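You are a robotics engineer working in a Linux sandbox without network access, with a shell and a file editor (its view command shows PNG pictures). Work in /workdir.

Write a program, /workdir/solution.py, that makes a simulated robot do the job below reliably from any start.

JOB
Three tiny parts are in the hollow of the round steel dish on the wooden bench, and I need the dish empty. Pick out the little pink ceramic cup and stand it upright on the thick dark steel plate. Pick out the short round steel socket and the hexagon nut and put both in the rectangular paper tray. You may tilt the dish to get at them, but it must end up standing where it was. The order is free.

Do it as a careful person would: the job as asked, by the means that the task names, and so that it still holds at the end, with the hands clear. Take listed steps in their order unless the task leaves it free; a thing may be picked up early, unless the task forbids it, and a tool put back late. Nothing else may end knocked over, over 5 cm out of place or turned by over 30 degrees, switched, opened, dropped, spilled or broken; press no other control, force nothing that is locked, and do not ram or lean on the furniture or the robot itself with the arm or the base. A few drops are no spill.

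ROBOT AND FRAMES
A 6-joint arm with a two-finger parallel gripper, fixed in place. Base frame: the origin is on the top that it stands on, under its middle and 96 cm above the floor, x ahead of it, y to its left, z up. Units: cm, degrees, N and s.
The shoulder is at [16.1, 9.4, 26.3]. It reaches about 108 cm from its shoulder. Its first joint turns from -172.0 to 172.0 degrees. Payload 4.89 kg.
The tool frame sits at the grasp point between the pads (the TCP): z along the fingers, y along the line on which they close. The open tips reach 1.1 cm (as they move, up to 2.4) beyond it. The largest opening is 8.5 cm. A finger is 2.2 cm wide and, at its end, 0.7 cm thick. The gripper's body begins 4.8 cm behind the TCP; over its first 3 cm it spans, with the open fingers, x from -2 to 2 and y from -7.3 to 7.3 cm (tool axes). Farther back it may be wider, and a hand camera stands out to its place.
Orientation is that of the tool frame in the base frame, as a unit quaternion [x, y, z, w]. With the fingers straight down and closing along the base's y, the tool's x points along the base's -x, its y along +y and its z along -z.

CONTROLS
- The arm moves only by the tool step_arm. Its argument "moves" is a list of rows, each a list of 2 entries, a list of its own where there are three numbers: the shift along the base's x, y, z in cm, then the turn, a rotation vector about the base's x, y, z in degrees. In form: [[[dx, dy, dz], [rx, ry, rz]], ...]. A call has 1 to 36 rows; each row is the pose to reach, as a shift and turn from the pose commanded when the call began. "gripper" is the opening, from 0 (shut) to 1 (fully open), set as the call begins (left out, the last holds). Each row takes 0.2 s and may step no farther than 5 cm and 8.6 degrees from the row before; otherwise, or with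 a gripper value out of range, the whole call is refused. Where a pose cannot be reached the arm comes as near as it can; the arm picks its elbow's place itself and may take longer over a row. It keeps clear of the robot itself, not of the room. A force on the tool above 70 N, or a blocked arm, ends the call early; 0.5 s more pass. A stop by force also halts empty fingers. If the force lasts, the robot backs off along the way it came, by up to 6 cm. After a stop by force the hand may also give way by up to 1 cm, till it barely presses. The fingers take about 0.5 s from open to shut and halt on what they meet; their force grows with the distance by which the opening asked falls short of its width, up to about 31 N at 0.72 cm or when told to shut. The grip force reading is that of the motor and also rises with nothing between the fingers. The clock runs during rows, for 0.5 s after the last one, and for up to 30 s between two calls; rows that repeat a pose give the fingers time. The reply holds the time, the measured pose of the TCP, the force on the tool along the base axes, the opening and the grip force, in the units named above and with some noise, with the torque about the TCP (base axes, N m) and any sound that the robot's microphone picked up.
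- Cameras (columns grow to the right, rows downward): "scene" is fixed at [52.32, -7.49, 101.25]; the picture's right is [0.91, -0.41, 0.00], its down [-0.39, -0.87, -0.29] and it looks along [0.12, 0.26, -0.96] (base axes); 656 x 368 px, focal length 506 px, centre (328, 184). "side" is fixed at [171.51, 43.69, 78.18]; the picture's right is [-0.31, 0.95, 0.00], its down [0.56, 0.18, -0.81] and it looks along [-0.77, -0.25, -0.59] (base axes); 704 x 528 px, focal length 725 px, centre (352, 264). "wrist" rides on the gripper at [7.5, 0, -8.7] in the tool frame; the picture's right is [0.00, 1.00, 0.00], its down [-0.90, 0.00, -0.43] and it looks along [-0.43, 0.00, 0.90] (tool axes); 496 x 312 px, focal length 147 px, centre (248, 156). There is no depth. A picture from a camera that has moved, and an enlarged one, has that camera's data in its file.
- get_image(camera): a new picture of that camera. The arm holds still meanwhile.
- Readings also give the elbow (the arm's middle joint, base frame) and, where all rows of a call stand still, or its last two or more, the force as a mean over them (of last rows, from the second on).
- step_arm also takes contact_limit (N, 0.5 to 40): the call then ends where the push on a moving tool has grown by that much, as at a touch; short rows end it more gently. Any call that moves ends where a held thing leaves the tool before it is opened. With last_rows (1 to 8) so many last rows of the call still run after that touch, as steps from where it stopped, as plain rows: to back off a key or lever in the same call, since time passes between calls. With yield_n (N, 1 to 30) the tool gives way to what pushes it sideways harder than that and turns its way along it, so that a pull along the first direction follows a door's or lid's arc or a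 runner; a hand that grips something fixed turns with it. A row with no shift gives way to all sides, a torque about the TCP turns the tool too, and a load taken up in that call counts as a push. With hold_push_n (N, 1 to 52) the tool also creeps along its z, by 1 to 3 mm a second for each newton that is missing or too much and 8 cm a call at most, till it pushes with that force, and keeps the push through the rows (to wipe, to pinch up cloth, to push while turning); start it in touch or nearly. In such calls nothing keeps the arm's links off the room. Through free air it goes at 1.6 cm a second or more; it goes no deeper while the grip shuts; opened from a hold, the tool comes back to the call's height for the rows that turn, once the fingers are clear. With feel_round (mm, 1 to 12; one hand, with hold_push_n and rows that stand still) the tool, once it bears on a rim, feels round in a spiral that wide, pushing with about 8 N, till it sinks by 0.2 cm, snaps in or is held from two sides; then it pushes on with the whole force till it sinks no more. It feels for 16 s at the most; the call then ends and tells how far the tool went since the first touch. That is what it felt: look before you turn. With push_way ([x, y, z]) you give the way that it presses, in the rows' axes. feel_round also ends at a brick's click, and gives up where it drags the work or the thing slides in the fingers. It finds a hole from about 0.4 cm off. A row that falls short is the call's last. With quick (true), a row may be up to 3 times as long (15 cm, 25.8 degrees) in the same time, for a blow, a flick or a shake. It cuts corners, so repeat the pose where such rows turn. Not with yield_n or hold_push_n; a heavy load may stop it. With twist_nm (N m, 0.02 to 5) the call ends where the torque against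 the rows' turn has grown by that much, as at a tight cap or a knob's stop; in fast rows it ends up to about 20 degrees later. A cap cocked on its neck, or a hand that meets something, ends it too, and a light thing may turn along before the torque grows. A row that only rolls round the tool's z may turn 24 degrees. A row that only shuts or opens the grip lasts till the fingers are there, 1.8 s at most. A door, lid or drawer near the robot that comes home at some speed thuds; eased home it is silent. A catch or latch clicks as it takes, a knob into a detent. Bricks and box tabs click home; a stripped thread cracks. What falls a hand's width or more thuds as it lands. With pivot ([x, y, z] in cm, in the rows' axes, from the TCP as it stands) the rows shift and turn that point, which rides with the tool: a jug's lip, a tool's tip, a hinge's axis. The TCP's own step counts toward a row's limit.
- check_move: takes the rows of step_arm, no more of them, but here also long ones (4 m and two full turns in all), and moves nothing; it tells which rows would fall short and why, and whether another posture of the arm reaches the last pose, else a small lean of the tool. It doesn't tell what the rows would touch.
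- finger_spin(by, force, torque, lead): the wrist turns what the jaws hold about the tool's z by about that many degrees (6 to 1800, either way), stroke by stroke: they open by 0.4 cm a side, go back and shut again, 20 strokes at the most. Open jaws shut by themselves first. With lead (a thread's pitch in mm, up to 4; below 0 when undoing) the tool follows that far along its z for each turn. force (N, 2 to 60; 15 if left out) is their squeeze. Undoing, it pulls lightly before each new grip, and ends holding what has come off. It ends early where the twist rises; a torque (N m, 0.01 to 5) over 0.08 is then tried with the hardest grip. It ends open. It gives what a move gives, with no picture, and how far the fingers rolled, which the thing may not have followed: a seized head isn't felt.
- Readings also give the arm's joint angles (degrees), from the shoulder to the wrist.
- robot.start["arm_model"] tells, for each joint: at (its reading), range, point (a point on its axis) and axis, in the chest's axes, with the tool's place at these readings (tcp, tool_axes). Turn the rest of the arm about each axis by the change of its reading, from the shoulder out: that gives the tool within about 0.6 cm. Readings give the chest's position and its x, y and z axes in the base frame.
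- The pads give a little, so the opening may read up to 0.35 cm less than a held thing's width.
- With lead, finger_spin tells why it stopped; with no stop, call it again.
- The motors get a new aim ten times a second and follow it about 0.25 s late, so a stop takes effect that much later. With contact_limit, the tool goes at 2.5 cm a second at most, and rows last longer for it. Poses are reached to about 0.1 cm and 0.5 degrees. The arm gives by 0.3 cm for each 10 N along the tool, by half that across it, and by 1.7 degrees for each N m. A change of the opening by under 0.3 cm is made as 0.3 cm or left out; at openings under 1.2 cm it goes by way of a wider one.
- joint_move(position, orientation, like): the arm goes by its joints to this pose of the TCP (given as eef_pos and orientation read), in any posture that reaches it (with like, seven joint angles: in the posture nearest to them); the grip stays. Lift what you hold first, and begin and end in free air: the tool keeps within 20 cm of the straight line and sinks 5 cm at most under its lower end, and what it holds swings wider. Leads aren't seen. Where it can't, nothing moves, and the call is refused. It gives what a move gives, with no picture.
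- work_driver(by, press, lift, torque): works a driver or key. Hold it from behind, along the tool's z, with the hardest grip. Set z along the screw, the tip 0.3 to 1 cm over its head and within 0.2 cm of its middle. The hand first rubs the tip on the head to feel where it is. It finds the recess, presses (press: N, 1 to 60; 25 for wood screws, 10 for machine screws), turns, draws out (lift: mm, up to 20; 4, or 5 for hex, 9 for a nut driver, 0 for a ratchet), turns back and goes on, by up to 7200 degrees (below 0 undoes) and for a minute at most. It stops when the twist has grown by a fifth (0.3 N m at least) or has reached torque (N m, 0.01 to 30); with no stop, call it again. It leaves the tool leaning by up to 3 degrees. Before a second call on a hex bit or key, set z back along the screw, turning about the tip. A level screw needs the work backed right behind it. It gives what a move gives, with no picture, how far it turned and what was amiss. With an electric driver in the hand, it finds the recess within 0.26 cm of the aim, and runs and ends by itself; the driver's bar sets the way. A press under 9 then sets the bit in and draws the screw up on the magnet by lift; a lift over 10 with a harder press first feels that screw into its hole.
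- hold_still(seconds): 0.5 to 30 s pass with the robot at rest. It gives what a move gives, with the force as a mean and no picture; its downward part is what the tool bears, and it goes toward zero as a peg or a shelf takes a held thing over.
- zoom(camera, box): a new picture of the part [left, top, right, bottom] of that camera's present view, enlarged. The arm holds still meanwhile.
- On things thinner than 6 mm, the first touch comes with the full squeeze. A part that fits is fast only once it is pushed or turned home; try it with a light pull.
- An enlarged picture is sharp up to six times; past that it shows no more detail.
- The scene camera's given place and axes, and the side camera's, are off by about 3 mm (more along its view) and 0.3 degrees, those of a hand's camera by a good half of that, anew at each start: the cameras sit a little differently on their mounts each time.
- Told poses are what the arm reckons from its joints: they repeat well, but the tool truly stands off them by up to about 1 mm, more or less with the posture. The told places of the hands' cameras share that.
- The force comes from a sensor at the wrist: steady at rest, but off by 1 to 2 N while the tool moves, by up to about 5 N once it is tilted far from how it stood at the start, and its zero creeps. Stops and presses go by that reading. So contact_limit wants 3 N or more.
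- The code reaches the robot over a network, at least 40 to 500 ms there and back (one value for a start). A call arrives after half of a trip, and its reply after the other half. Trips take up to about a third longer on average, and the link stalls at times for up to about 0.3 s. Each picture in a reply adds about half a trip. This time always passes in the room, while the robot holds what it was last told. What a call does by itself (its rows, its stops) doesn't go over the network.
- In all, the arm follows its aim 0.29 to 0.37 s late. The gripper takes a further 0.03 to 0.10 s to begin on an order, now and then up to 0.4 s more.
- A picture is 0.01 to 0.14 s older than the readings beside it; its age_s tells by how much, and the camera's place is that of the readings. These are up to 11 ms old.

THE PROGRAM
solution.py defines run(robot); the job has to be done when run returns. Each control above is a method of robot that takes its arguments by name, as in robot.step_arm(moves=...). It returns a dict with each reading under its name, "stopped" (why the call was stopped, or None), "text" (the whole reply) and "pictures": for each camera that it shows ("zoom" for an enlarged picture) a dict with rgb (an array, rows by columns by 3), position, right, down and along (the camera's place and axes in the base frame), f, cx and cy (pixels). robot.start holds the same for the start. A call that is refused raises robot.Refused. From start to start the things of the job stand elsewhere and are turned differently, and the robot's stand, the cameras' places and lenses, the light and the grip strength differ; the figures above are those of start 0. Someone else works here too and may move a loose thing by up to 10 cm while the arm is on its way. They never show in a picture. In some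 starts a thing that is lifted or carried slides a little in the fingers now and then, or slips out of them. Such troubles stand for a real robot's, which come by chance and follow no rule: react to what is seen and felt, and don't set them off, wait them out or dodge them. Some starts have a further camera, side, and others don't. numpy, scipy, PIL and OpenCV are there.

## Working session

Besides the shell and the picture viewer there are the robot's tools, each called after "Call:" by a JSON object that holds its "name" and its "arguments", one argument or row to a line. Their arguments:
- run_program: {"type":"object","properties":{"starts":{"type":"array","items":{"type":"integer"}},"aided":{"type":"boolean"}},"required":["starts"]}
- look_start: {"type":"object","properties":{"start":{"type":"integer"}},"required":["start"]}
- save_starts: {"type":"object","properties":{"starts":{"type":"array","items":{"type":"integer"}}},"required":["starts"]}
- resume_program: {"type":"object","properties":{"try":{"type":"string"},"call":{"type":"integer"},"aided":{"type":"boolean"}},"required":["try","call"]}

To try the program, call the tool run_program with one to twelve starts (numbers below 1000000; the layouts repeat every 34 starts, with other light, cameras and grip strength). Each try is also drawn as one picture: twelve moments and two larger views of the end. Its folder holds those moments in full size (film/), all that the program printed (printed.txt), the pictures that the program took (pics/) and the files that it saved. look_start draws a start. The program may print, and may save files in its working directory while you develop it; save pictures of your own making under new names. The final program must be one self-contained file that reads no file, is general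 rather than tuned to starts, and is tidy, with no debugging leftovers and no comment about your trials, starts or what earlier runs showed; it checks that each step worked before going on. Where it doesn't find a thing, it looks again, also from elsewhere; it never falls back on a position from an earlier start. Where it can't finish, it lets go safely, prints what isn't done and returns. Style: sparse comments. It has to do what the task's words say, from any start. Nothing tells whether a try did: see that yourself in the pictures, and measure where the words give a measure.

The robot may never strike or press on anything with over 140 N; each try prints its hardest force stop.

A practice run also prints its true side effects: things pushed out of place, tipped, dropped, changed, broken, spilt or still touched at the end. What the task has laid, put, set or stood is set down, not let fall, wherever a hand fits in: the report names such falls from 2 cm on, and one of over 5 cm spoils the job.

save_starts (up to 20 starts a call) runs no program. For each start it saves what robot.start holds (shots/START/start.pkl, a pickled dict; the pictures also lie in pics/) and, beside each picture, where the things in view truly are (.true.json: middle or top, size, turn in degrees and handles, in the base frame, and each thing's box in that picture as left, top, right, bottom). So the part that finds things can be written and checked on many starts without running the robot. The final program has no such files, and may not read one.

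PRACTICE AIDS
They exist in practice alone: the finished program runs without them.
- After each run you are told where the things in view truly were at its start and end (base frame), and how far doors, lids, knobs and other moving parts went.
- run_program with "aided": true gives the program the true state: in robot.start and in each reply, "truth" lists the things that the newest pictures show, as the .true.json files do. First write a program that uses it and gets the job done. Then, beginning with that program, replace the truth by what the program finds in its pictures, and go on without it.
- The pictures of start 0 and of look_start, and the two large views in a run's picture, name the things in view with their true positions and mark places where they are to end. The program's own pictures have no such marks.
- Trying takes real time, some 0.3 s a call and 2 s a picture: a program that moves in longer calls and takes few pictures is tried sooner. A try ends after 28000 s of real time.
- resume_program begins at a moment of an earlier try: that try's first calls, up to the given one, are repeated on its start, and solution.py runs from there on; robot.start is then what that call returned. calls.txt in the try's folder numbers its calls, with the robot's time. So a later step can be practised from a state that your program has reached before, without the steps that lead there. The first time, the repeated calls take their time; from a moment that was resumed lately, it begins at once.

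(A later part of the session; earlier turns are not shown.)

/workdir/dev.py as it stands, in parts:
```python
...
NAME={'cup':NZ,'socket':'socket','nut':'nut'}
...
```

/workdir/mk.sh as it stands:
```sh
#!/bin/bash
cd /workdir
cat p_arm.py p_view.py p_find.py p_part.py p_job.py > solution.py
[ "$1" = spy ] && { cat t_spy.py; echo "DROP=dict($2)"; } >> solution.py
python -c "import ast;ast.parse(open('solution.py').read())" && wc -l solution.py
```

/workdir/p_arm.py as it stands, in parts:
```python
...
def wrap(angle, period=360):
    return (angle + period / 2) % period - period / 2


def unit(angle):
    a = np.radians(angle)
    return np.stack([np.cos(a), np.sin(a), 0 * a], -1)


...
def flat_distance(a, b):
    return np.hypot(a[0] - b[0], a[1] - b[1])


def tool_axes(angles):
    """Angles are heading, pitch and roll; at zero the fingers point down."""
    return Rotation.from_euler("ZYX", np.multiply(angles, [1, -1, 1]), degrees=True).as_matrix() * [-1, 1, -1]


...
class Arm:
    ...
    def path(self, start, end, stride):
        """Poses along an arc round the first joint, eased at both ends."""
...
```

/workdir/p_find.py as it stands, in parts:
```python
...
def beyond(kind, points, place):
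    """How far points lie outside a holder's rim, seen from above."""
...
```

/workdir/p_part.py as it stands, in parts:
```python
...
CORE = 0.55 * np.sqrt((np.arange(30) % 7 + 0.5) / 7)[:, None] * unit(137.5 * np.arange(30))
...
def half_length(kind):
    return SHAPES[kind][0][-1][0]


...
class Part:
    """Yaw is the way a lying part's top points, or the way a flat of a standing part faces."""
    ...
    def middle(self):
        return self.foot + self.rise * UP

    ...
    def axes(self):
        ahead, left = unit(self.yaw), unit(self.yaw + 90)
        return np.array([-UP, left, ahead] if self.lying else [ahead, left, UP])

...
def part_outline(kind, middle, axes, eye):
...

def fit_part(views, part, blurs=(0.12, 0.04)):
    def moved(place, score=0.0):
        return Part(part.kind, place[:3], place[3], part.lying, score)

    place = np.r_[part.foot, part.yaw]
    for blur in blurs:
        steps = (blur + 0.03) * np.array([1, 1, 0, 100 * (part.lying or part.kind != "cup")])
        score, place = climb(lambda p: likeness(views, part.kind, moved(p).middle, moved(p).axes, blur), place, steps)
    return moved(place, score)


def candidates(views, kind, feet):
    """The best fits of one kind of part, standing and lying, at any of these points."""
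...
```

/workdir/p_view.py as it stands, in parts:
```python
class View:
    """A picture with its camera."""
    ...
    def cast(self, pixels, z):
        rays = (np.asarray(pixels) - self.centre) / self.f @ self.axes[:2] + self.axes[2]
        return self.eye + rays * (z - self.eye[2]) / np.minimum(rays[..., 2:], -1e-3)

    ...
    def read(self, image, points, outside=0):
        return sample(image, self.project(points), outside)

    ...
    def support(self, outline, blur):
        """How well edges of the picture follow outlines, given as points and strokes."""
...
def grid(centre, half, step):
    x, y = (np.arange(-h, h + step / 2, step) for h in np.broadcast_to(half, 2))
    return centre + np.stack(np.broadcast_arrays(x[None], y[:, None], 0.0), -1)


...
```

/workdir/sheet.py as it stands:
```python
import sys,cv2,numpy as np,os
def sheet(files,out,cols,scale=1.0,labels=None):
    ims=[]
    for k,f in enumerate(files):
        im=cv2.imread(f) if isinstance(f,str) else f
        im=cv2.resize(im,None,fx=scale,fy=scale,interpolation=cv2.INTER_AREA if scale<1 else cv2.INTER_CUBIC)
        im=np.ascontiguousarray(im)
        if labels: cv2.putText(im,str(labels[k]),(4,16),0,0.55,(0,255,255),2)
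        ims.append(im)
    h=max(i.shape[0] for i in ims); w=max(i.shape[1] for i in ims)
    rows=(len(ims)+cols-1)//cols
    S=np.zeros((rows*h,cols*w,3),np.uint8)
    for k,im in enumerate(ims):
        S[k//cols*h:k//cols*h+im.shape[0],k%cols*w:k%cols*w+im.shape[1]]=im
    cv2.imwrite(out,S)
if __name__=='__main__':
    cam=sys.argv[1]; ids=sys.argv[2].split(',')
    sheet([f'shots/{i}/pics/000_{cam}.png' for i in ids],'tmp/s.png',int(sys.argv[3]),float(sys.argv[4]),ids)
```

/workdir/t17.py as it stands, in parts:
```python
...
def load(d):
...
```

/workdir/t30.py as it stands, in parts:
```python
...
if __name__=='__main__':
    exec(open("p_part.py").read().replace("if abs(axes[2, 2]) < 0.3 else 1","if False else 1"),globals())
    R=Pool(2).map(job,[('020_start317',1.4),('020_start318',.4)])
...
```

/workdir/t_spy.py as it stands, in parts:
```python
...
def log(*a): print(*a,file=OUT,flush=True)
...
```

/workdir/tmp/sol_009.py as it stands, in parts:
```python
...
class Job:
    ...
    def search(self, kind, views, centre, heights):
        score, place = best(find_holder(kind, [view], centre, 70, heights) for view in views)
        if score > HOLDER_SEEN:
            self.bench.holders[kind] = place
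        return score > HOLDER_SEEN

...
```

View /workdir/tmp/a.png

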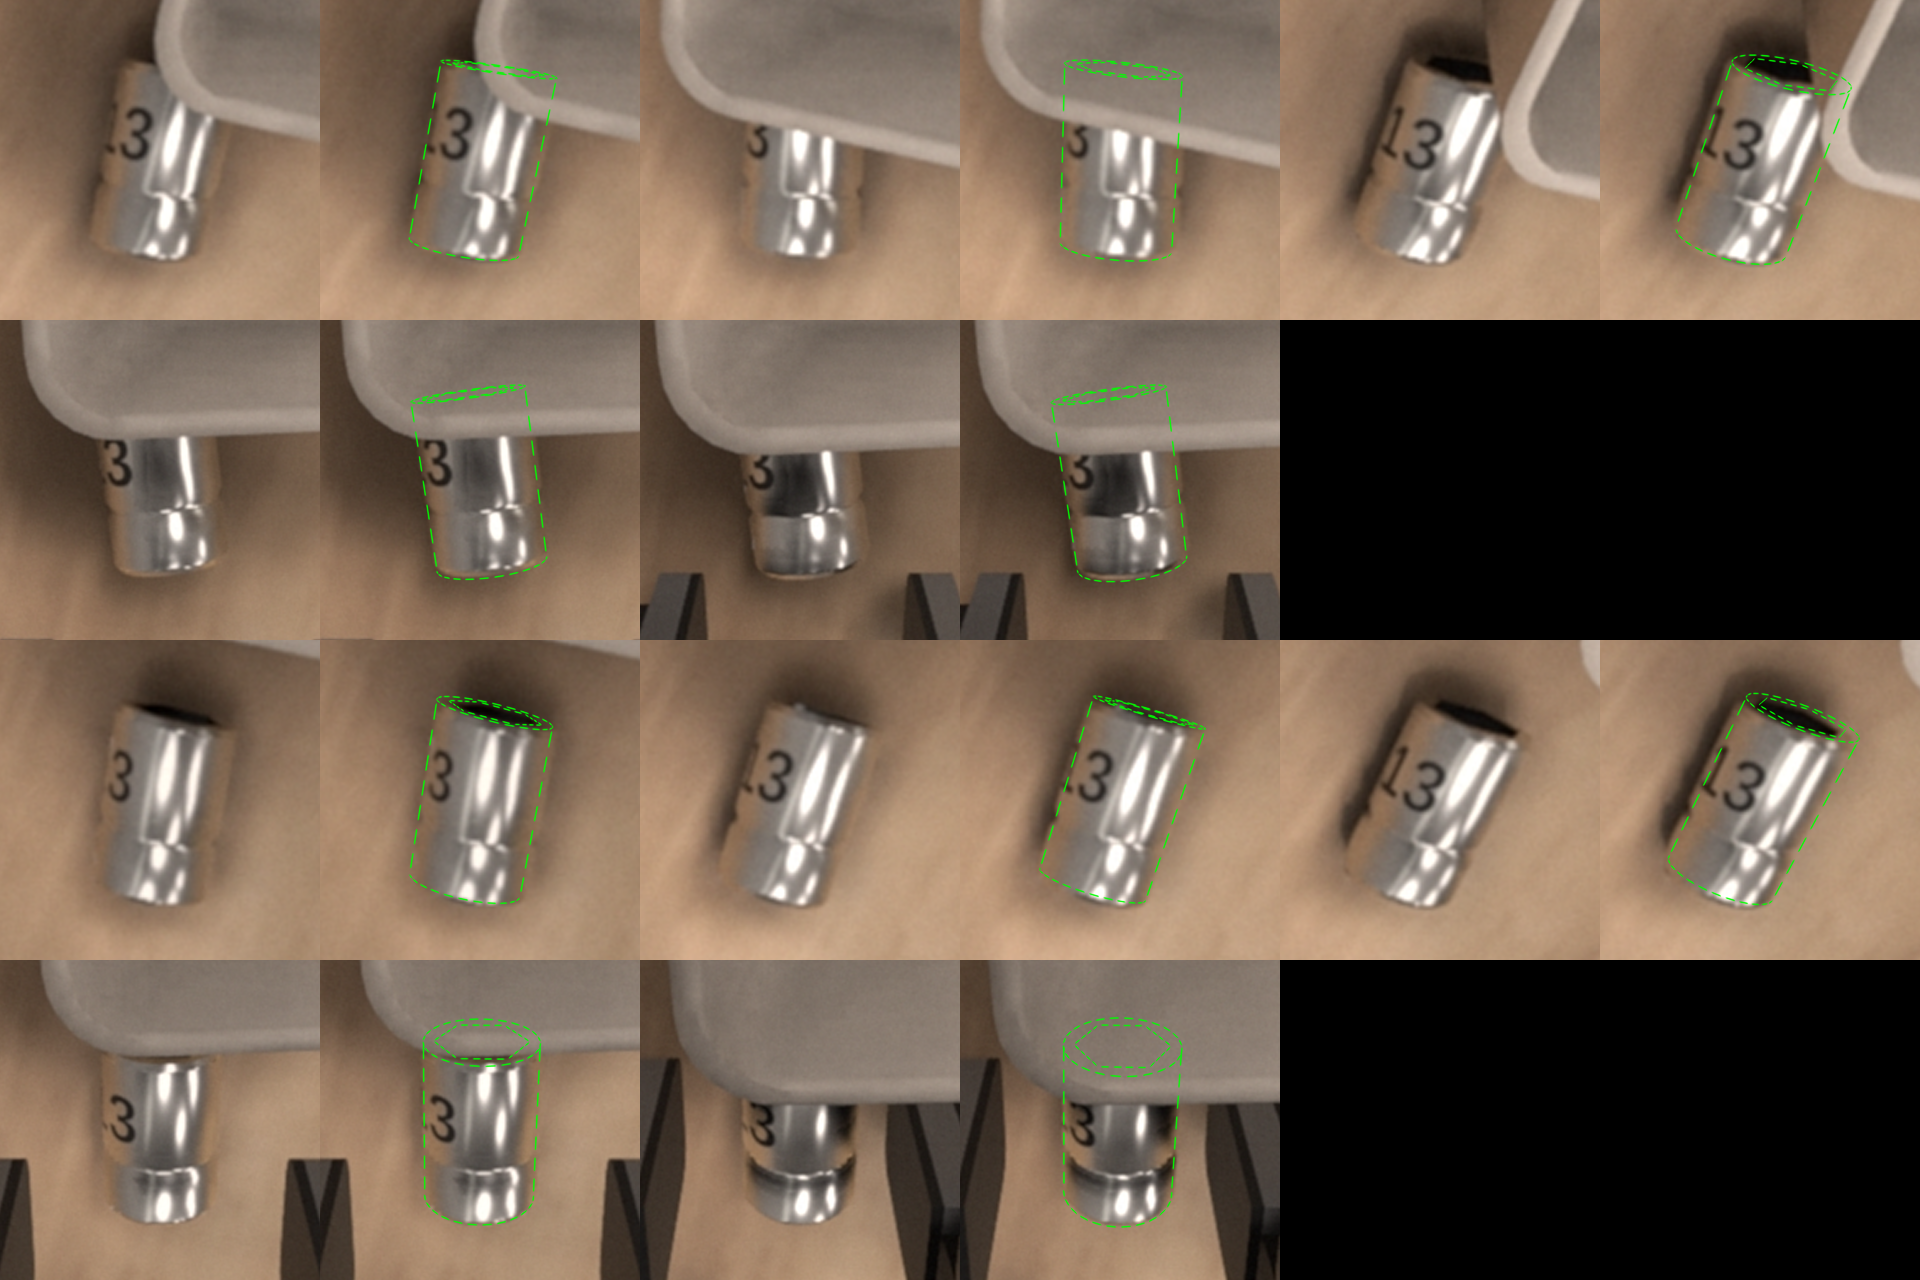

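```bash
cd /workdir && cat > t46.py <<'E'
import sys
exec(open('dev.py').read())
from multiprocessing import Pool
G=pickle.load(open('tmp/lsock.pkl','rb'))
def lk(mode):
  def likeness(views, kind, middle, axes, blur):
    core, scores = middle[..., None, :] + CORE * [1, 1, half_length(kind)] @ axes, []
    lying=kind == "socket" and abs(axes[2, 2]) < 0.3
    shine = 0.2 if lying else 0.12
    for view in views:
        pink = view.read(view.pink, core).mean(-1)
        glints = np.minimum(view.read(view.tint, core)[..., 0].std(-1) / shine, 1)
        edges = view.support(part_outline(kind, middle, axes, view.eye), blur)
        s=edges * (pink if kind == "cup" else glints * (1 - 0.7 * pink))
        if mode==1: s=s*(1-view.read(view.wood,core).mean(-1))
        if mode==2: s=s*(1-view.read(view.wood,core).mean(-1))**2
        if mode==3 and lying: s=(s+.1*glints)*(1-view.read(view.wood,core).mean(-1))**2
        scores.append(s)
    best_two = np.sort(scores, axis=0)[-2:]
    return 0.75 * best_two[0] + 0.25 * best_two[-1]
  return likeness
def one(n):
    g=G[n]; V=[View(p) for p in g['views']]; foot=g['c']-[0,0,.85]; foot[2]=g['z']+min((0,.4,1.2,1.4),key=lambda h:abs(g['z']+h-foot[2])); y=g['t']['yaw']+90
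    out=[]
    for mode in MODES:
        globals()['likeness']=lk(mode)
        if 'close_in' in g['tag']:
            rng=np.random.default_rng(n); P=[fit_part([v],Part('socket',foot+np.r_[rng.normal(0,.15,2),0],y+rng.normal(0,4),True)) for v in V for _ in range(2)]
        else: P=[max(candidates(V,'socket',grid(foot+[.1,.1,0],2.7,.3).reshape(-1,3)),key=lambda p:p.score)]
        out.append([(p.score,(p.foot-foot)@unit(y),(p.foot-foot)@unit(y+90),wrap(p.yaw-y,180) if p.lying else 99) for p in P])
    return out
MODES=(0,1,2,3)
with Pool(2) as p: R=p.map(one,range(len(G)))
for n,(g,r) in enumerate(zip(G,R)):
    if 'close_in' not in g['tag']: print(n,g['i'][1],round(g['c'][2]-g['z'],1),' | '.join('%.2f %5.2f %5.2f %3.0f'%m[0] for m in r))
for ci in (0,1):
  for m in range(len(MODES)):
    A=np.array([x for g,r in zip(G,R) if ('close_in' in g['tag'])==ci for x in r[m]]); print(ci,m,np.percentile(A[:,0],[10,50]).round(2),np.percentile(abs(A[:,1:]),[50,90],axis=0).round(2).T.tolist())
E
time OMP_NUM_THREADS=1 python t46.py
```

```text
0 132 0.8 0.25 -0.03  0.10   0 | 0.24 -0.02  0.10   1 | 0.24 -0.04  0.09   0 | 0.34 -0.05  0.04   2
1 146 2.1 0.37 -0.01  0.03  -1 | 0.37 -0.01  0.03  -1 | 0.37 -0.01  0.03  -1 | 0.47 -0.01  0.03  -1
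2 184 0.8 0.27  0.16 -0.14   1 | 0.27  0.14 -0.10  -1 | 0.26  0.14 -0.10  -1 | 0.36  0.14 -0.10  -1
3 184 0.8 0.27  0.11 -0.10   2 | 0.26  0.10 -0.08   2 | 0.25  0.10 -0.07   1 | 0.35  0.10 -0.07   1
4 184 0.8 0.33  0.18  0.22  -8 | 0.32  0.16  0.06  -2 | 0.31  0.16  0.05  -1 | 0.41  0.16  0.04  -1
5 184 0.8 0.28  0.11 -0.09   2 | 0.28  0.10 -0.05  -0 | 0.27  0.10 -0.05  -0 | 0.37  0.09 -0.05   0
6 184 0.8 0.28  0.24  0.15 -10 | 0.27  0.15 -0.08  -6 | 0.26  0.16 -0.07  -6 | 0.36  0.15 -0.08  -6
7 184 0.8 0.29  0.14 -0.18   2 | 0.29  0.14 -0.16   2 | 0.29  0.14 -0.16   1 | 0.38  0.14 -0.15   1
8 199 1.1 0.46  0.02  0.17   2 | 0.43  0.02  0.15   2 | 0.41  0.02  0.15   2 | 0.43 -0.00 -0.26  -5
9 227 0.7 0.35  0.09  0.28  -2 | 0.33  0.09  0.26  -2 | 0.31  0.09  0.24  -1 | 0.41  0.08  0.08   0
10 233 0.7 0.35 -0.04 -0.21  -2 | 0.33 -0.03 -0.14  -3 | 0.29 -0.04  0.08  -1 | 0.39 -0.01 -0.03   1
11 103 0.8 0.38 -0.05  0.17   0 | 0.33 -0.06  0.16  -0 | 0.30 -0.07  0.12  -2 | 0.38  0.04  0.11   0
12 103 0.8 0.39 -0.04 -0.33  -1 | 0.34 -0.02 -0.17  -1 | 0.32 -0.01 -0.17  -1 | 0.38 -0.07  0.02   9
13 104 0.7 0.34 -0.10 -0.14  -3 | 0.33 -0.10 -0.13  -2 | 0.32 -0.09 -0.12  -2 | 0.41 -0.09 -0.10  -1
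14 104 0.7 0.32 -0.11  0.43   1 | 0.29  0.00  0.14   1 | 0.28 -0.00  0.14   1 | 0.37 -0.02  0.13  -2
15 115 0.8 0.30  0.12  0.15   1 | 0.29  0.12  0.14   2 | 0.28  0.11  0.12   2 | 0.37  0.11  0.12   2
16 115 0.8 0.31  0.10  0.14   2 | 0.29  0.11  0.12   2 | 0.28  0.11  0.11   2 | 0.38  0.10  0.10   3
17 115 0.8 0.28  0.19 -0.19   7 | 0.26  0.14  0.01  10 | 0.26  0.14  0.01   9 | 0.36  0.12  0.05  10
18 132 0.7 0.42 -0.04  0.39   0 | 0.34 -0.04  0.35   0 | 0.29 -0.04  0.23  -0 | 0.38 -0.04 -0.00   0
19 132 0.7 0.13  0.13  0.38   2 | 0.11  0.12  0.36   1 | 0.10  0.10  0.29   1 | 0.18  0.11  0.28   2
20 132 0.7 0.40 -0.02  0.37  -0 | 0.33 -0.02  0.35  -0 | 0.28 -0.02  0.22  -1 | 0.37 -0.03  0.21  -1
21 132 0.7 0.17 -0.49  0.36   4 | 0.14 -0.49  0.35   4 | 0.12 -0.50  0.27   8 | 0.23 -0.30  0.02   2
22 132 0.7 0.40 -0.02  0.36   1 | 0.33 -0.01  0.25  -1 | 0.30 -0.01  0.22  -1 | 0.36 -0.04  0.10   4
23 184 0.8 0.29 -0.11 -0.25  -2 | 0.29 -0.12  0.15  -0 | 0.29 -0.13  0.15  -1 | 0.39 -0.13  0.15  -1
24 184 1.2 0.34 -0.05 -0.12  -0 | 0.33 -0.04 -0.11   0 | 0.32 -0.04 -0.11   0 | 0.42 -0.03 -0.11   0
25 184 1.2 0.35 -0.03 -0.11  -1 | 0.34 -0.02 -0.11  -1 | 0.33 -0.02 -0.11  -1 | 0.42 -0.01 -0.11  -0
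26 115 0.8 0.32  0.20  0.26  -2 | 0.29  0.20  0.20   1 | 0.27  0.19  0.03   3 | 0.37  0.19  0.03   3
28 132 0.7 0.44  0.00  0.34  -1 | 0.36  0.00  0.32  -2 | 0.30  0.00  0.31  -2 | 0.37 -0.00  0.23  -3
30 132 0.7 0.44 -0.02  0.38  -2 | 0.36 -0.02  0.32  -3 | 0.30 -0.02  0.23  -1 | 0.38 -0.02  0.22  -1
32 302 0.9 0.34 -0.09 -0.18   2 | 0.28 -0.10 -0.07  -1 | 0.25 -0.13  0.03  10 | 0.34 -0.13  0.06  10
33 302 0.9 0.34 -0.27 -0.03  -1 | 0.30 -0.29 -0.02  -0 | 0.23 -0.20  0.23  -1 | 0.33 -0.21  0.19   2
35 304 0.8 0.26  0.33 -0.12   5 | 0.25  0.34 -0.11   8 | 0.24  0.38 -0.08   7 | 0.36  0.47  0.05  -0
36 304 0.8 0.31  0.20  0.16  -6 | 0.30  0.19  0.16  -6 | 0.29 -0.01  0.08  -1 | 0.42  0.17  0.02  -0
38 304 0.8 0.32  0.19  0.19  -6 | 0.33  0.16  0.01   0 | 0.33  0.16  0.01   0 | 0.42  0.16  0.00   0
40 307 0.8 0.34 -0.12 -0.17  -2 | 0.33 -0.12 -0.15  -3 | 0.32 -0.10 -0.14  -2 | 0.41 -0.10 -0.14  -2
42 310 2.1 0.31  0.03  0.15  -6 | 0.31  0.03  0.15  -6 | 0.31  0.03  0.15  -6 | 0.41  0.03  0.15  -6
44 310 2.1 0.29  0.06  0.01  -3 | 0.29  0.06  0.01  -3 | 0.29  0.06  0.01  -3 | 0.38  0.07  0.02  -3
46 309 2.1 0.33  0.04 -0.01   4 | 0.33  0.04 -0.01   4 | 0.33  0.04 -0.01   4 | 0.43  0.04 -0.00   4
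47 309 2.1 0.31 -0.00  0.03   1 | 0.31 -0.00  0.03   1 | 0.31 -0.00  0.03   1 | 0.41 -0.01  0.03  -4
48 309 2.1 0.33  0.01 -0.05   2 | 0.33  0.01 -0.05   2 | 0.33  0.01 -0.05   2 | 0.42  0.01 -0.06   1
50 311 0.7 0.34 -0.11 -0.23  -0 | 0.34 -0.08 -0.03  -1 | 0.33 -0.08 -0.03  -1 | 0.43 -0.08 -0.03  -1
52 311 0.7 0.35 -0.10 -0.07  -1 | 0.33 -0.11 -0.01  -2 | 0.32 -0.12 -0.00  -2 | 0.41 -0.12 -0.00  -2
56 311 0.7 0.45  0.01 -0.23   1 | 0.42  0.01 -0.20   1 | 0.39  0.01 -0.19   1 | 0.48  0.01 -0.19   1
58 311 0.7 0.45  0.02 -0.24   1 | 0.42  0.02 -0.22   0 | 0.39  0.02 -0.20   0 | 0.48  0.02 -0.20   0
60 316 2.2 0.38 -0.04 -0.03   1 | 0.38 -0.04 -0.03   1 | 0.38 -0.04 -0.03   1 | 0.48 -0.04 -0.03   1
63 317 2.0 0.40  0.12  0.05   0 | 0.40  0.12  0.05   0 | 0.40  0.12  0.05   0 | 0.50  0.12  0.05   0
65 320 0.7 0.37  0.01  0.28  -2 | 0.31 -0.08 -0.13   6 | 0.31 -0.08 -0.13   6 | 0.44 -0.01  0.03  -1
67 344 0.7 0.33  0.08 -0.33   4 | 0.32  0.06 -0.27   3 | 0.32  0.06 -0.25   2 | 0.41  0.06 -0.24   3
69 353 0.6 0.26 -0.22  0.16   1 | 0.26 -0.14  0.01  -2 | 0.24 -0.10  0.12   4 | 0.33 -0.09  0.13   5
71 353 0.6 0.29 -0.13 -0.01  -2 | 0.26 -0.21  0.20   1 | 0.25 -0.21  0.21   2 | 0.34 -0.21  0.22   2
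73 353 0.6 0.28 -0.26 -0.05  -2 | 0.28 -0.07  0.28   1 | 0.27 -0.07  0.27   1 | 0.37 -0.07  0.26   1
75 353 0.6 0.27 -0.10  0.30  -1 | 0.26 -0.10  0.29  -1 | 0.25 -0.04  0.25   0 | 0.35 -0.04  0.25   0
79 360 0.6 0.21 -0.05  0.38 -13 | 0.15 -0.06  0.34 -12 | 0.18  0.07  0.03  -0 | 0.26 -0.44  0.01 -11
80 360 0.6 0.27  0.08  0.36  -5 | 0.20  0.06  0.22  -4 | 0.25 -0.31  0.01  -6 | 0.34 -0.30  0.00  -6
82 360 0.6 0.21 -0.06  0.42 -14 | 0.14 -0.08  0.38 -15 | 0.14 -0.02  0.10  -8 | 0.25 -0.46 -0.03 -13
83 360 0.6 0.24 -0.67  0.23   7 | 0.19 -0.50  0.11  -5 | 0.18 -0.49  0.10  -4 | 0.28 -0.50 -0.03  -7
85 360 0.6 0.21 -0.04  0.42 -14 | 0.13 -0.14  0.31  -9 | 0.18  0.09  0.10  -1 | 0.25 -0.43 -0.04 -14
86 360 0.6 0.20 -0.45 -0.36 -11 | 0.16 -0.40 -0.27 -16 | 0.16 -0.41 -0.10 -13 | 0.26 -0.35 -0.02 -16
87 360 0.6 0.27  0.02  0.20  -5 | 0.24  0.03  0.16  -5 | 0.12 -0.11 -0.08   2 | 0.32  0.02  0.06  -3
89 360 0.6 0.40 -0.02  0.30  -2 | 0.33 -0.03  0.21   0 | 0.31 -0.00  0.11   0 | 0.41 -0.00  0.11   0
91 360 0.6 0.34 -0.00  0.12   1 | 0.33 -0.00  0.12   1 | 0.32 -0.00  0.12   1 | 0.41 -0.00  0.12   1
0 0 [0.24 0.32] [[0.09, 0.24], [0.18, 0.38], [1.82, 7.38]]
0 1 [0.19 0.31] [[0.08, 0.2], [0.14, 0.32], [1.65, 6.18]]
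0 2 [0.18 0.29] [[0.08, 0.2], [0.11, 0.24], [1.34, 6.1]]
0 3 [0.28 0.38] [[0.08, 0.3], [0.07, 0.22], [1.6, 9.01]]
1 0 [0.13 0.3 ] [[0.21, 0.38], [0.04, 0.26], [0.71, 28.97]]
1 1 [0.12 0.28] [[0.2, 0.35], [0.04, 0.15], [0.57, 15.5]]
1 2 [0.1  0.28] [[0.18, 0.35], [0.04, 0.15], [0.53, 11.5]]
1 3 [0.2  0.38] [[0.2, 0.36], [0.04, 0.15], [0.55, 9.11]]
real	2m28.216s
user	4m41.493s
sys	0m2.128s
```

```bash
cd /workdir && sed -n '160,180p;244,262p;504,520p;551,600p' runs/024_start360/trace.txt | grep -v "look\|> best\|candidates\|pic [0-9]" | sed 's/stopped in row \([0-9]*\): the force on the tool changed.*po /TOUCH\1 /; s/  */ /g' | cut -c1-220
```

```text
 > inspect ['dish'] {'socket': 'socket(0.41 [84.07 19.23 -6.4 ] y31 L)', 'nut': 'nut(0.38 [77.71 17. -6.4 ] y31 U)'} 5.7s
96 198.0 pick/grip [82.04, 24.61, 6.5] [15. -0. 0.] [0.0, -0.2, -0.4] 3.33 
98 200.7 pick/approach [82.95, 18.62, 2.72] [30. 22. 0.] [0.9, 1.0, -0.2] 3.33 
 > approach ['socket'] [82.97, 18.58, -3.51, 30.57, 22.0, 0.0] 0.0s
99 203.2 pick/close_in [82.98, 18.55, -0.24] [30. 22. 0.] [1.1, 1.4, -0.7] 3.33 
 > fit_part socket(0.27 [84.04 19.09 -6.4 ] y28 L) 0.1s
101 206.5 pick/close_in [82.95, 18.53, -3.53] [31. 22. -0.] [1.7, 1.0, -0.1] 3.33 
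 > fit_part socket(0.18 [83.9 18.99 -6.4 ] y27 L) 0.1s
103 209.0 pick/close_in [83.01, 18.46, -3.77] [31. 22. -0.] [1.0, 1.4, -0.2] 3.29 stopped in row 4: the force on the tool changed by as much as was asked; the commanded pos 
104 210.5 pick/close_in [83.05, 18.45, -3.47] [31. 22. -0.] [1.1, 0.6, -0.7] 3.33 
105 212.1 pick/grip [83.06, 18.48, -3.29] [31. 22. -0.] [1.2, 1.4, 2.3] 1.4 
106 214.4 pick/rise [83.03, 18.5, 2.45] [31. 22. -0.] [1.4, 0.7, -1.3] 1.36 [-0.43 -0.04 2.81] 89
 > measure_hold . 0.4s
SLIDE socket put/approach [-0.43 -0.04 2.81] [ 2.58 -2.68 9.71] at [53.7, 25.4, -7.2] tilt 90 w 0.0
109 220.8 put/approach [54.49, 28.54, 2.68] [20. 4. 0.] [0.5, 0.3, -0.2] 0.0 stopped in row 17: the held thing left the tool; the commanded pose is now the measured on [ 2.58 -2.68 9.71] 90
110 222.5 let_go/grip [54.48, 28.55, 2.69] [20. 4. -0.] [0.7, 0.3, -0.1] 2.87 
 > scan ['socket'] {'socket': 'socket(0.28 [53.88 25.83 -7.8 ] y13 L)'} 20.4s
163 305.7 pick/grip [58.93, 20.77, 7.98] [30. 10. 0.] [0.1, 0.2, -0.4] 3.29 
165 308.5 pick/approach [56.51, 26.42, 2.69] [ 13. -12. -0.] [-0.4, -0.4, 0.5] 3.29 
 > approach ['socket'] [54.54, 25.98, -4.97, 13.09, -12.0, 0.0] 0.1s
166 311.5 pick/close_in [56.52, 26.41, -1.67] [ 13. -12. 0.] [-0.5, -0.1, 1.5] 3.29 
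 > fit_part socket(0.19 [53.92 25.5 -7.8 ] y17 L) 0.2s
168 314.9 pick/close_in [56.55, 26.13, -5.01] [ 13. -12. 0.] [-0.9, -0.5, 0.8] 3.29 
 > fit_part socket(0.17 [54.43 25.62 -7.8 ] y15 L) 0.1s
170 317.3 let_go/grip [56.55, 26.13, -5.02] [ 13. -12. 0.] [-1.1, -0.5, 1.0] 4.09 
171 320.1 let_go/withdraw/rise [56.57, 26.13, 2.77] [ 13. -12. 0.] [-0.6, -0.2, 0.1] 4.09 
172 322.0 let_go/withdraw/grip [56.57, 26.13, 2.75] [ 13. -12. 0.] [-0.7, -0.3, 0.1] 8.5 
 > approach [82.05, 24.69, 6.5, 15.11, 0.0, 0.0] 0.2s
 > track ['dish'] 0.14 0.1s
 > scan ['socket'] {'socket': 'socket(0.24 [53.92 25.88 -7.8 ] y11 L)'} 6.9s
369 636.5 pick/grip [59.06, 18.02, 8.0] [28. 10. -0.] [1.0, 0.3, -0.3] 3.33 
371 639.2 pick/approach [56.55, 26.41, 2.67] [ 11. -12. -0.] [-0.5, -1.4, 0.4] 3.33 
 > approach ['socket'] [54.59, 26.02, -4.97, 11.17, -12.0, 0.0] 0.1s
372 642.3 pick/close_in [56.53, 26.37, -1.72] [ 11. -12. 0.] [-0.4, -1.0, 1.1] 3.29 
 > fit_part socket(0.19 [54.06 25.75 -7.8 ] y3 L) 0.1s
374 645.6 pick/close_in [56.6, 26.3, -4.96] [ 11. -12. 0.] [-0.2, -0.6, 0.9] 3.29 
 > fit_part socket(0.20 [54.14 25.6 -7.8 ] y17 L) 0.1s
376 648.8 pick/close_in [54.66, 25.51, -4.99] [ 11. -12. 0.] [0.7, -0.5, 0.7] 3.33 
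377 650.8 pick/close_in [54.64, 25.52, -5.48] [ 11. -12. -0.] [-0.2, -0.8, 1.3] 3.33 stopped in row 5: the force on the tool changed by as much as was asked; the commanded pos 
378 652.3 pick/close_in [54.66, 25.51, -5.26] [ 11. -12. -0.] [-0.6, -0.5, 0.8] 3.33 
379 654.0 pick/grip [54.66, 25.52, -5.24] [ 11. -12. -0.] [-0.5, -0.5, 1.4] 1.96 
380 656.5 pick [56.57, 25.9, -4.89] [ 11. -12. -0.] [-0.2, -0.3, 0.2] 1.96 [0.66 0.11 2.09] 89
381 659.2 pick/rise [56.58, 25.9, 2.68] [ 11. -12. -0.] [-0.8, -0.7, 0.3] 1.96 [0.7 0.02 2.06] 89
 > scan ['socket'] {'socket': 'socket(0.40 [55.59 25.41 -7.8 ] y11 L)'} 6.3s
409 706.6 pick/grip [59.63, 17.83, 7.96] [28. 10. 0.] [0.9, 0.1, -0.4] 3.33 
411 709.1 pick/approach [55.61, 25.39, 2.63] [11. -0. 0.] [0.7, -0.6, 0.4] 3.33 
 > approach ['socket'] [55.59, 25.41, -5.14, 10.7, 0.0, 0.0] 0.1s
412 712.2 pick/close_in [55.61, 25.38, -1.83] [11. 0. 0.] [0.1, -0.5, 0.9] 3.33 
 > fit_part socket(0.24 [55.33 25.65 -7.8 ] y14 L) 0.1s
414 715.5 pick/close_in [55.52, 25.74, -5.15] [10. -0. 0.] [0.5, 0.0, 0.3] 3.33 
 > fit_part socket(0.10 [55.73 25.76 -7.8 ] y25 L) 0.1s
416 717.9 let_go/grip [55.52, 25.74, -5.15] [10. -0. 0.] [0.5, 0.2, 0.5] 4.13 
417 720.6 let_go/withdraw/rise [55.5, 25.7, 2.72] [10. -0. 0.] [0.4, -0.4, -0.1] 4.13 
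418 722.5 let_go/withdraw/grip [55.49, 25.7, 2.7] [10. -0. 0.] [0.3, -0.6, -0.1] 8.5 
 > approach [56.88, 30.57, 12.5, 27.13, 0.0, 0.0] 0.2s
 > approach [62.8, 19.0, 12.5, 27.13, 0.0, 0.0] 0.1s
 > approach [52.87, 19.52, 13.93, 27.13, 10.0, 0.0] 0.2s
 > new_spots [[55.59, 25.86, -7.8], [64.74, 25.71, -7.8], [63.54, 31.65, -7.8], [75.17, 31.56, -7.8]] 0.2s
 > approach [60.54, 23.93, 6.5, 27.54, 0.0, 0.0] 0.3s
 > approach [56.84, 31.03, 6.5, 27.54, 0.0, 0.0] 0.2s
 > approach [51.33, 33.79, 7.93, 27.54, 10.0, 0.0] 0.1s
 > scan ['socket'] {'socket': 'socket(0.34 [55.53 25.58 -7.8 ] y14 L)'} 5.9s
437 748.8 pick/grip [51.39, 33.72, 7.96] [28. 10. -0.] [1.5, -0.5, 0.1] 3.33 
439 751.3 pick/approach [55.51, 25.6, 2.69] [14. 0. 0.] [0.1, -0.3, 0.1] 3.33 
 > approach ['socket'] [55.53, 25.58, -5.14, 13.91, 0.0, 0.0] 0.1s
440 754.5 pick/close_in [55.51, 25.59, -1.9] [14. 0. 0.] [0.3, -0.1, 0.8] 3.33 
 > fit_part socket(0.21 [55.34 25.44 -7.8 ] y13 L) 0.1s
442 757.8 pick/close_in [55.61, 25.47, -5.12] [14. -0. -0.] [0.7, -0.2, 0.7] 3.33 
 > fit_part socket(0.11 [55.71 25.73 -7.8 ] y17 L) 0.1s
444 760.5 pick/close_in [55.5, 25.54, -5.66] [14. -0. -0.] [0.7, 0.0, 1.2] 3.33 stopped in row 5: the force on the tool changed by as much as was asked; the commanded pos 
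445 762.0 pick/close_in [55.49, 25.51, -5.38] [14. -0. -0.] [0.6, -0.2, 0.3] 3.33 
446 763.7 pick/grip [55.49, 25.51, -5.37] [14. -0. -0.] [0.7, -0.3, 0.9] 1.96 
447 766.4 pick/rise [55.47, 25.5, 2.67] [14. -0. -0.] [0.5, -0.3, -0.3] 1.93 [-0.15 0.07 1.77] 88
 > measure_hold 0.0 0.3s
```

```bash
cd /workdir && grep -n -B9 -A2 "pick/grip.* 1\.[2-5][0-9]* " runs/024_start354/trace.txt | grep -v "look\|> best\|candidates\|pic [0-9]" | sed 's/stopped in row \([0-9]*\): the force on the tool changed.*po /TOUCH\1 /; s/  */ /g' | cut -c1-220 | head -70
```

```text
328- > approach ['socket'] [23.28, -28.46, 4.16, 313.66, 0.0, 0.0] 0.1s
329-205 366.6 pick/close_in [23.3, -28.44, 7.39] [-46. 0. 0.] [-0.2, 0.2, 0.2] 3.29 
331- > fit_part socket(0.31 [ 24.03 -29.18 1.51] y134 L) 0.1s
332-207 369.6 pick/close_in [23.31, -28.47, 4.17] [-46. 0. 0.] [-0.2, 0.2, 0.5] 3.29 
334- > fit_part socket(0.27 [ 23.98 -29.1 1.51] y134 L) 0.1s
335-209 371.9 pick/close_in [23.26, -28.4, 3.82] [-46. -1. -0.] [-0.5, -0.7, 0.5] 3.29 stopped in row 5: the force on the tool changed by as much as was asked; the commanded pos 
336-210 373.2 pick/close_in [23.28, -28.39, 4.09] [-46. -1. -0.] [-0.2, 0.3, -0.1] 3.29 
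337:211 374.7 pick/grip [23.28, -28.39, 4.08] [-46. -1. -0.] [-0.1, 0.4, 0.1] 1.32 
338-212 377.0 pick/rise [23.26, -28.36, 10.58] [-46. -1. -0.] [-0.1, 0.5, -1.3] 1.32 [-1.35 0.03 1.77] 88
```

```bash
cd /workdir && cat > t47.py <<'E'
import glob,re,collections
S=collections.defaultdict(list)
for f in sorted(glob.glob('runs/02*/trace.txt')+glob.glob('runs/01[89]*/trace.txt')):
    L=open(f).read().split('\n'); kind=None; 
    for k,l in enumerate(L):
        m=re.search(r'fit_part\s+(\w+)\(.* (\w)\)',l)
        if m: kind=m.group(1)+m.group(2); kk=k
        m=re.search(r'pick/grip \[.*\] \[.*\] \[.*\] ([\d.]+)',l)
        if m and kind and k-kk<6:
            nxt='\n'.join(L[k+1:k+25]); nxt=nxt.split('pick/grip')[0].split('inspect')[0]
            out='DROP' if 'DROP' in nxt else 'lost' if 'left the tool' in nxt else 'letgo' if 'let_go' in nxt else 'ok'
            S[kind].append((float(m.group(1)),out,f.split('/')[1])); kind=None
for k,v in S.items():
    print(k,len(v),collections.Counter((round(w,1),o) for w,o,_ in sorted(v)))
    print('   ',[x for x in v if x[0]<1.56])
E
python t47.py
```

```text
cupU 112 Counter({(1.8, 'ok'): 64, (1.8, 'DROP'): 48})
    []
socketU 109 Counter({(1.9, 'ok'): 30, (1.8, 'ok'): 27, (1.9, 'DROP'): 19, (1.8, 'DROP'): 16, (1.8, 'lost'): 7, (1.7, 'ok'): 6, (1.9, 'lost'): 2, (1.8, 'letgo'): 1, (2.0, 'ok'): 1})
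    []
socketL 31 Counter({(1.3, 'ok'): 5, (2.0, 'ok'): 5, (0.0, 'letgo'): 4, (1.9, 'ok'): 4, (2.0, 'lost'): 4, (1.4, 'lost'): 1, (1.4, 'ok'): 1, (1.5, 'lost'): 1, (1.5, 'ok'): 1, (1.5, 'DROP'): 1, (1.7, 'letgo'): 1, (1.9, 'lost'): 1, (2.0, 'letgo'): 1, (2.8, 'ok'): 1})
    [(0.0, 'letgo', '018_start115'), (0.0, 'letgo', '018_start132'), (0.0, 'letgo', '018_start132'), (1.33, 'ok', '019_start115'), (1.31, 'ok', '019_start132'), (1.32, 'ok', '019_start310'), (1.31, 'ok', '020_start311'), (1.51, 'DROP', '020_start317'), (1.43, 'ok', '020_start317'), (1.49, 'ok', '020_start320'), (1.49, 'lost', '023_start353'), (1.32, 'ok', '024_start354'), (1.4, 'lost', '024_start360'), (0.0, 'letgo', '024_start363')]
nutU 109 Counter({(1.6, 'ok'): 67, (1.6, 'DROP'): 20, (1.6, 'lost'): 8, (1.8, 'ok'): 4, (0.0, 'letgo'): 3, (1.7, 'ok'): 2, (1.9, 'DROP'): 2, (1.7, 'DROP'): 1, (1.7, 'lost'): 1, (1.9, 'ok'): 1})
    [(0.0, 'letgo', '020_start317'), (0.0, 'letgo', '020_start318'), (0.0, 'letgo', '020_start318')]
nutL 4 Counter({(0.8, 'ok'): 2, (0.0, 'letgo'): 1, (1.9, 'ok'): 1})
    [(0.0, 'letgo', '020_start318'), (0.8, 'ok', '021_start324'), (0.79, 'ok', '024_start354')]
cupL 46 Counter({(1.8, 'ok'): 38, (1.8, 'letgo'): 3, (4.7, 'ok'): 2, (0.0, 'letgo'): 1, (1.7, 'ok'): 1, (4.8, 'ok'): 1})
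    [(0.0, 'letgo', '023_start335')]
```

```bash
cd /workdir && cat t32.py; python - <<'E'
s=open('p_part.py').read()
old=s[s.index('def likeness'):s.index('def fit_part')]
new='''def likeness(views, kind, middle, axes, blur):
    """How well a part of this kind would explain the views, by its edges and by its colour or its glints."""
    core, scores = middle[..., None, :] + CORE * [1, 1, half_length(kind)] @ axes, []
    mirror = kind == "socket" and abs(axes[2, 2]) < 0.3
    for view in views:
        pink = view.read(view.pink, core).mean(-1)
        glints = np.minimum(view.read(view.tint, core)[..., 0].std(-1) / (0.2 if mirror else 0.12), 1)
        score = view.support(part_outline(kind, middle, axes, view.eye), blur)
        score *= pink if kind == "cup" else glints * (1 - 0.7 * pink)
        if mirror:
            # The flanks of a lying socket mirror the wood, so its grey back has to show where it is.
            score = (score + 0.1 * glints) * (1 - view.read(view.wood, core).mean(-1)) ** 2 - 0.08
        scores.append(score)
    best_two = np.sort(scores, axis=0)[-2:]
    return 0.75 * best_two[0] + 0.25 * best_two[-1]


'''
open('p_part_old.py','w').write(s)
open('p_part.py','w').write(s.replace(old,new))
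E
```

```text
from dev import *
import re,collections,sys
from multiprocessing import Pool
def job(d):
    L=pickle.load(open(d+'/log.pkl','rb')); cur=[]; o=[]; seen=set()
    for l in open(d+'/trace.txt'):
        m=re.match(r'\d+ pic (\d+) (.*)',l)
        if m and 'inspect/look' in m[2]: cur.append(int(m[1]))
        m=re.search(r"> inspect \['(\w+)'",l)
        if m and len(cur)>1:
            h=m[1]; V=[]
            for k in cur[-3:]:
                e=L[k]; v=View(list(e['pics'].values())[0]); v.eye+=tool_axes(e['pose'][3:])@e['err']; V.append(v)
            T=e['truth']; name={'dish':DI,'tray':TR,'plate':PL}[h]
            key=(h,)+tuple(tuple(np.round(T[n]['centre'])) for n in NAME.values() if flat_distance(T[n]['centre'],T[name]['centre'])<9)
            if key in seen: cur=[]; continue
            seen.add(key); place=np.r_[T[name]['centre'][:2],e['z'],T[name]['yaw']]
            feet=grid(place[:3]+FLOORS[h]*UP,9,.3).reshape(-1,3); feet=feet[beyond(h,feet,place)<(-.3 if h=='plate' else -1.5)]
            F=Bench().identify(V,list(NAME),feet,.15)
            for kind,n in NAME.items():
                t=T[n]; there=beyond(h,np.array(t['centre']),place)<-.3 and t['centre'][2]<e['z']+4.5; p=F.get(kind); ly=abs(t['tilt']-90)<45
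                if there:
                    ok=p and flat_distance(p.foot,t['centre'])<.6 and p.lying==ly
                    o.append((h,kind,ly,'true' if ok else 'WRONG',round(p.score,2) if p else 0,d[5:],k))
                elif p: o.append((h,kind,p.lying,'false',round(p.score,2),d[5:],k))
        if '> inspect' in l: cur=[]
    return o
if __name__=='__main__':
    D=[d for d in sorted(sum((glob.glob('runs/'+p) for p in sys.argv[1:]),[])) if os.path.exists(d+'/log.pkl') and d!='runs/019_start309']
    o=sum(Pool(2).map(job,D,1),[]); R=collections.defaultdict(list)
    for x in o: R[x[:4]].append((float(x[4]),)+x[5:])
    for key in sorted(R):
        a=sorted(R[key]); print(key,len(a),np.percentile([x[0] for x in a],[0,10,50,90,100]).round(2),a[:3] if key[3]=='true' else a[-3:])
```

```bash
cd /workdir && cat > t48.py <<'E'
from dev import *
import re,sys
from multiprocessing import Pool
new=likeness; ns=dict(globals()); exec(open('p_part_old.py').read(),ns)
def job(d):
    L=pickle.load(open(d+'/log.pkl','rb')); o=[]; seen=set(); cur=[]
    for l in open(d+'/trace.txt'):
        m=re.match(r'\d+ pic (\d+) (.*)',l)
        if m: cur.append((int(m[1]),m[2]))
        if '> candidates' in l and len(cur)>=3 and all('scan' in t for _,t in cur[-3:]):
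            V=[]
            for k,_ in cur[-3:]:
                e=L[k]; v=View(list(e['pics'].values())[0]); v.eye+=tool_axes(e['pose'][3:])@e['err']; V.append(v)
            cur=[]; c=np.mean([v.cast(v.size/2,e['z']+1) for v in V],0); c[2]=e['z']
            if tuple(c.round(-0)//3) in seen: continue
            seen.add(tuple(c.round(-0)//3)); T=e['truth']
            feet=grid(c,2.7,.3).reshape(-1,3)
            feet=feet[np.min([beyond(h,feet,np.r_[T[n]['centre'][:2],e['z'],T[n]['yaw']]) for h,n in (('dish',DI),('tray',TR),('plate',PL))],0)>0]
            if not len(feet) or flat_distance(T['socket']['centre'],c)<5: continue
            near=[k for k in ('nut','cup') if flat_distance(T[NAME[k]]['centre'],c)<5]
            o.append([round(max(p.score for p in f(V,'socket',feet) if p.lying),2) for f in (candidates,ns['candidates'])]+[d[5:],k,near])
    return o
if __name__=='__main__':
    D=[d for d in sorted(glob.glob('runs/02*')) if os.path.exists(d+'/log.pkl')]
    o=sum(Pool(2).map(job,D,1),[]); print(len(o))
    for x in sorted(o,key=lambda x:-max(x[:2]))[:25]: print(x)
E
time OMP_NUM_THREADS=1 python t48.py
```

```text
101
[np.float64(0.05), np.float64(0.23), '022_start342', 29, ['cup']]
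[np.float64(0.07), np.float64(0.22), '022_start342', 21, ['cup']]
[np.float64(0.07), np.float64(0.21), '022_start340', 21, ['cup']]
[np.float64(0.16), np.float64(0.19), '021_start325', 21, ['cup']]
[np.float64(0.15), np.float64(0.19), '023_start340', 21, ['cup']]
[np.float64(0.06), np.float64(0.19), '023_start351', 30, ['cup']]
[np.float64(0.1), np.float64(0.18), '023_start350', 19, ['cup']]
[np.float64(0.03), np.float64(0.17), '020_start313', 61, ['nut']]
[np.float64(0.16), np.float64(0.17), '020_start317', 71, []]
[np.float64(0.11), np.float64(0.17), '023_start335', 19, ['cup']]
[np.float64(-0.0), np.float64(0.17), '023_start351', 46, []]
[np.float64(0.02), np.float64(0.16), '020_start317', 47, []]
[np.float64(-0.0), np.float64(0.16), '020_start317', 101, []]
[np.float64(0.08), np.float64(0.16), '022_start336', 19, ['cup']]
[np.float64(0.16), np.float64(0.14), '023_start335', 27, ['cup']]
[np.float64(-0.01), np.float64(0.16), '023_start351', 21, []]
[np.float64(0.05), np.float64(0.16), '023_start353', 21, ['cup']]
[np.float64(0.04), np.float64(0.16), '024_start360', 92, []]
[np.float64(0.03), np.float64(0.16), '024_start363', 39, []]
[np.float64(0.03), np.float64(0.16), '024_start363', 97, []]
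[np.float64(0.02), np.float64(0.16), '024_start363', 175, []]
[np.float64(0.11), np.float64(0.15), '020_start317', 57, []]
[np.float64(0.04), np.float64(0.15), '020_start318', 50, []]
[np.float64(0.1), np.float64(0.15), '022_start338', 21, ['cup']]
[np.float64(0.07), np.float64(0.15), '023_start335', 59, ['cup']]
real	2m30.257s
user	4m29.645s
sys	0m6.586s
```

```bash
cd /workdir && time OMP_NUM_THREADS=1 timeout 575 python t32.py '020_*' '024_*' | cut -c1-260
```

```text
('dish', 'cup', False, 'true') 29 [0.32 0.4  0.46 0.49 0.55] [(0.32, '024_start357', 8), (0.38, '020_start313', 8), (0.39, '024_start354', 8)]
('dish', 'cup', True, 'true') 1 [0.53 0.53 0.53 0.53 0.53] [(0.53, '024_start353', 15)]
('dish', 'nut', False, 'true') 91 [0.34 0.37 0.41 0.46 0.54] [(0.34, '020_start317', 26), (0.35, '024_start354', 22), (0.36, '024_start350', 27)]
('dish', 'nut', True, 'true') 2 [0.25 0.26 0.28 0.3  0.3 ] [(0.25, '024_start354', 37), (0.3, '020_start317', 41)]
('dish', 'socket', False, 'true') 62 [0.29 0.3  0.34 0.36 0.45] [(0.29, '020_start313', 8), (0.29, '020_start316', 17), (0.29, '024_start357', 22)]
('dish', 'socket', True, 'true') 8 [0.27 0.28 0.39 0.43 0.43] [(0.27, '020_start309', 29), (0.29, '020_start309', 35), (0.29, '020_start309', 42)]
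('plate', 'cup', False, 'true') 26 [0.36 0.41 0.52 0.56 0.58] [(0.36, '024_start360', 20), (0.39, '024_start363', 20), (0.4, '020_start316', 15)]
('plate', 'nut', False, 'false') 2 [0.16 0.16 0.16 0.17 0.17] [(0.16, '020_start317', 15), (0.17, '024_start357', 20)]
('plate', 'nut', True, 'false') 23 [0.15 0.16 0.2  0.24 0.26] [(0.24, '024_start359', 26), (0.25, '024_start350', 13), (0.26, '024_start358', 24)]
('plate', 'socket', True, 'false') 9 [0.15 0.16 0.18 0.19 0.2 ] [(0.18, '024_start356', 20), (0.19, '024_start357', 20), (0.2, '020_start318', 16)]
('tray', 'nut', False, 'false') 6 [0.16 0.16 0.18 0.2  0.21] [(0.18, '024_start357', 32), (0.19, '020_start313', 43), (0.21, '020_start313', 22)]
('tray', 'nut', False, 'true') 26 [0.45 0.5  0.53 0.57 0.62] [(0.45, '024_start351', 36), (0.5, '024_start360', 55), (0.5, '024_start363', 155)]
('tray', 'nut', True, 'true') 3 [0.26 0.26 0.27 0.33 0.35] [(0.26, '024_start354', 57), (0.27, '024_start354', 43), (0.35, '020_start318', 36)]
('tray', 'socket', False, 'true') 35 [0.38 0.41 0.45 0.54 0.59] [(0.38, '020_start313', 73), (0.39, '020_start313', 43), (0.41, '024_start356', 31)]
('tray', 'socket', True, 'true') 9 [0.28 0.32 0.36 0.41 0.44] [(0.28, '024_start354', 57), (0.33, '020_start309', 51), (0.33, '020_start316', 42)]
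real	8m21.313s
user	15m25.751s
sys	0m53.228s
```

```bash
cd /workdir && ./mk.sh && awk 'length>120{print FILENAME":"FNR": "length}' p_arm.py p_view.py p_find.py p_part.py p_job.py; python - <<'E'
import ast,collections,re
src=open('solution.py').read(); t=ast.parse(src)
words=collections.Counter(re.findall(r'\w+',src))
for n in ast.walk(t):
    if isinstance(n,(ast.FunctionDef,ast.ClassDef)) and words[n.name]<2: print('unused def',n.name)
    if isinstance(n,ast.Name) and isinstance(n.ctx,ast.Store) and words[n.id]<2: print('unused name',n.id,n.lineno)
    if isinstance(n,ast.alias) and words[n.name]<2: print('unused import',n.name)
    if isinstance(n,ast.Attribute) and isinstance(n.ctx,ast.Store) and words[n.attr]<2: print('unused attr',n.attr)
for f in ast.walk(t):
    if isinstance(f,ast.FunctionDef):
        st={n.id for n in ast.walk(f) if isinstance(n,ast.Name) and isinstance(n.ctx,ast.Store)}|{a.arg for a in f.args.args}
        ld={n.id for n in ast.walk(f) if isinstance(n,ast.Name) and isinstance(n.ctx,ast.Load)}
        if st-ld-{'_','self'}: print(f.name,st-ld)
E
grep -n "#" solution.py
```

```text
1223 solution.py
p_arm.py:128: 121
p_job.py:68: 122
unused import numpy
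15:# Joint, distance along its axis, radius.
408:    # The dog holes run along the front edge.
439:        # Of the pictures from one stand, only the one that shows most of a place counts.
447:# Profiles as (distance from the middle, radius), and the radii of the bore at both ends.
451:# Points spread through a part's core: across in cm, along in half lengths.
539:            # The flanks of a lying socket mirror the wood, so its grey back has to show where it is.
574:# Least match scores.
634:                # The whole hand stays on one side of the sloping wall.
641:            # The side of the handle isn't known, so all of its reach counts as a tight place.
720:    # Moving
782:    # Looking
959:        # A part that leans on something or is half hidden fits its outline poorly.
999:    # Handling
1100:        # A part that is found again just where it was lost from sight may only be hidden from the hand.
1119:            # A low part needs the tips right by the ground, so that is found by touch.
1178:    # The job
```

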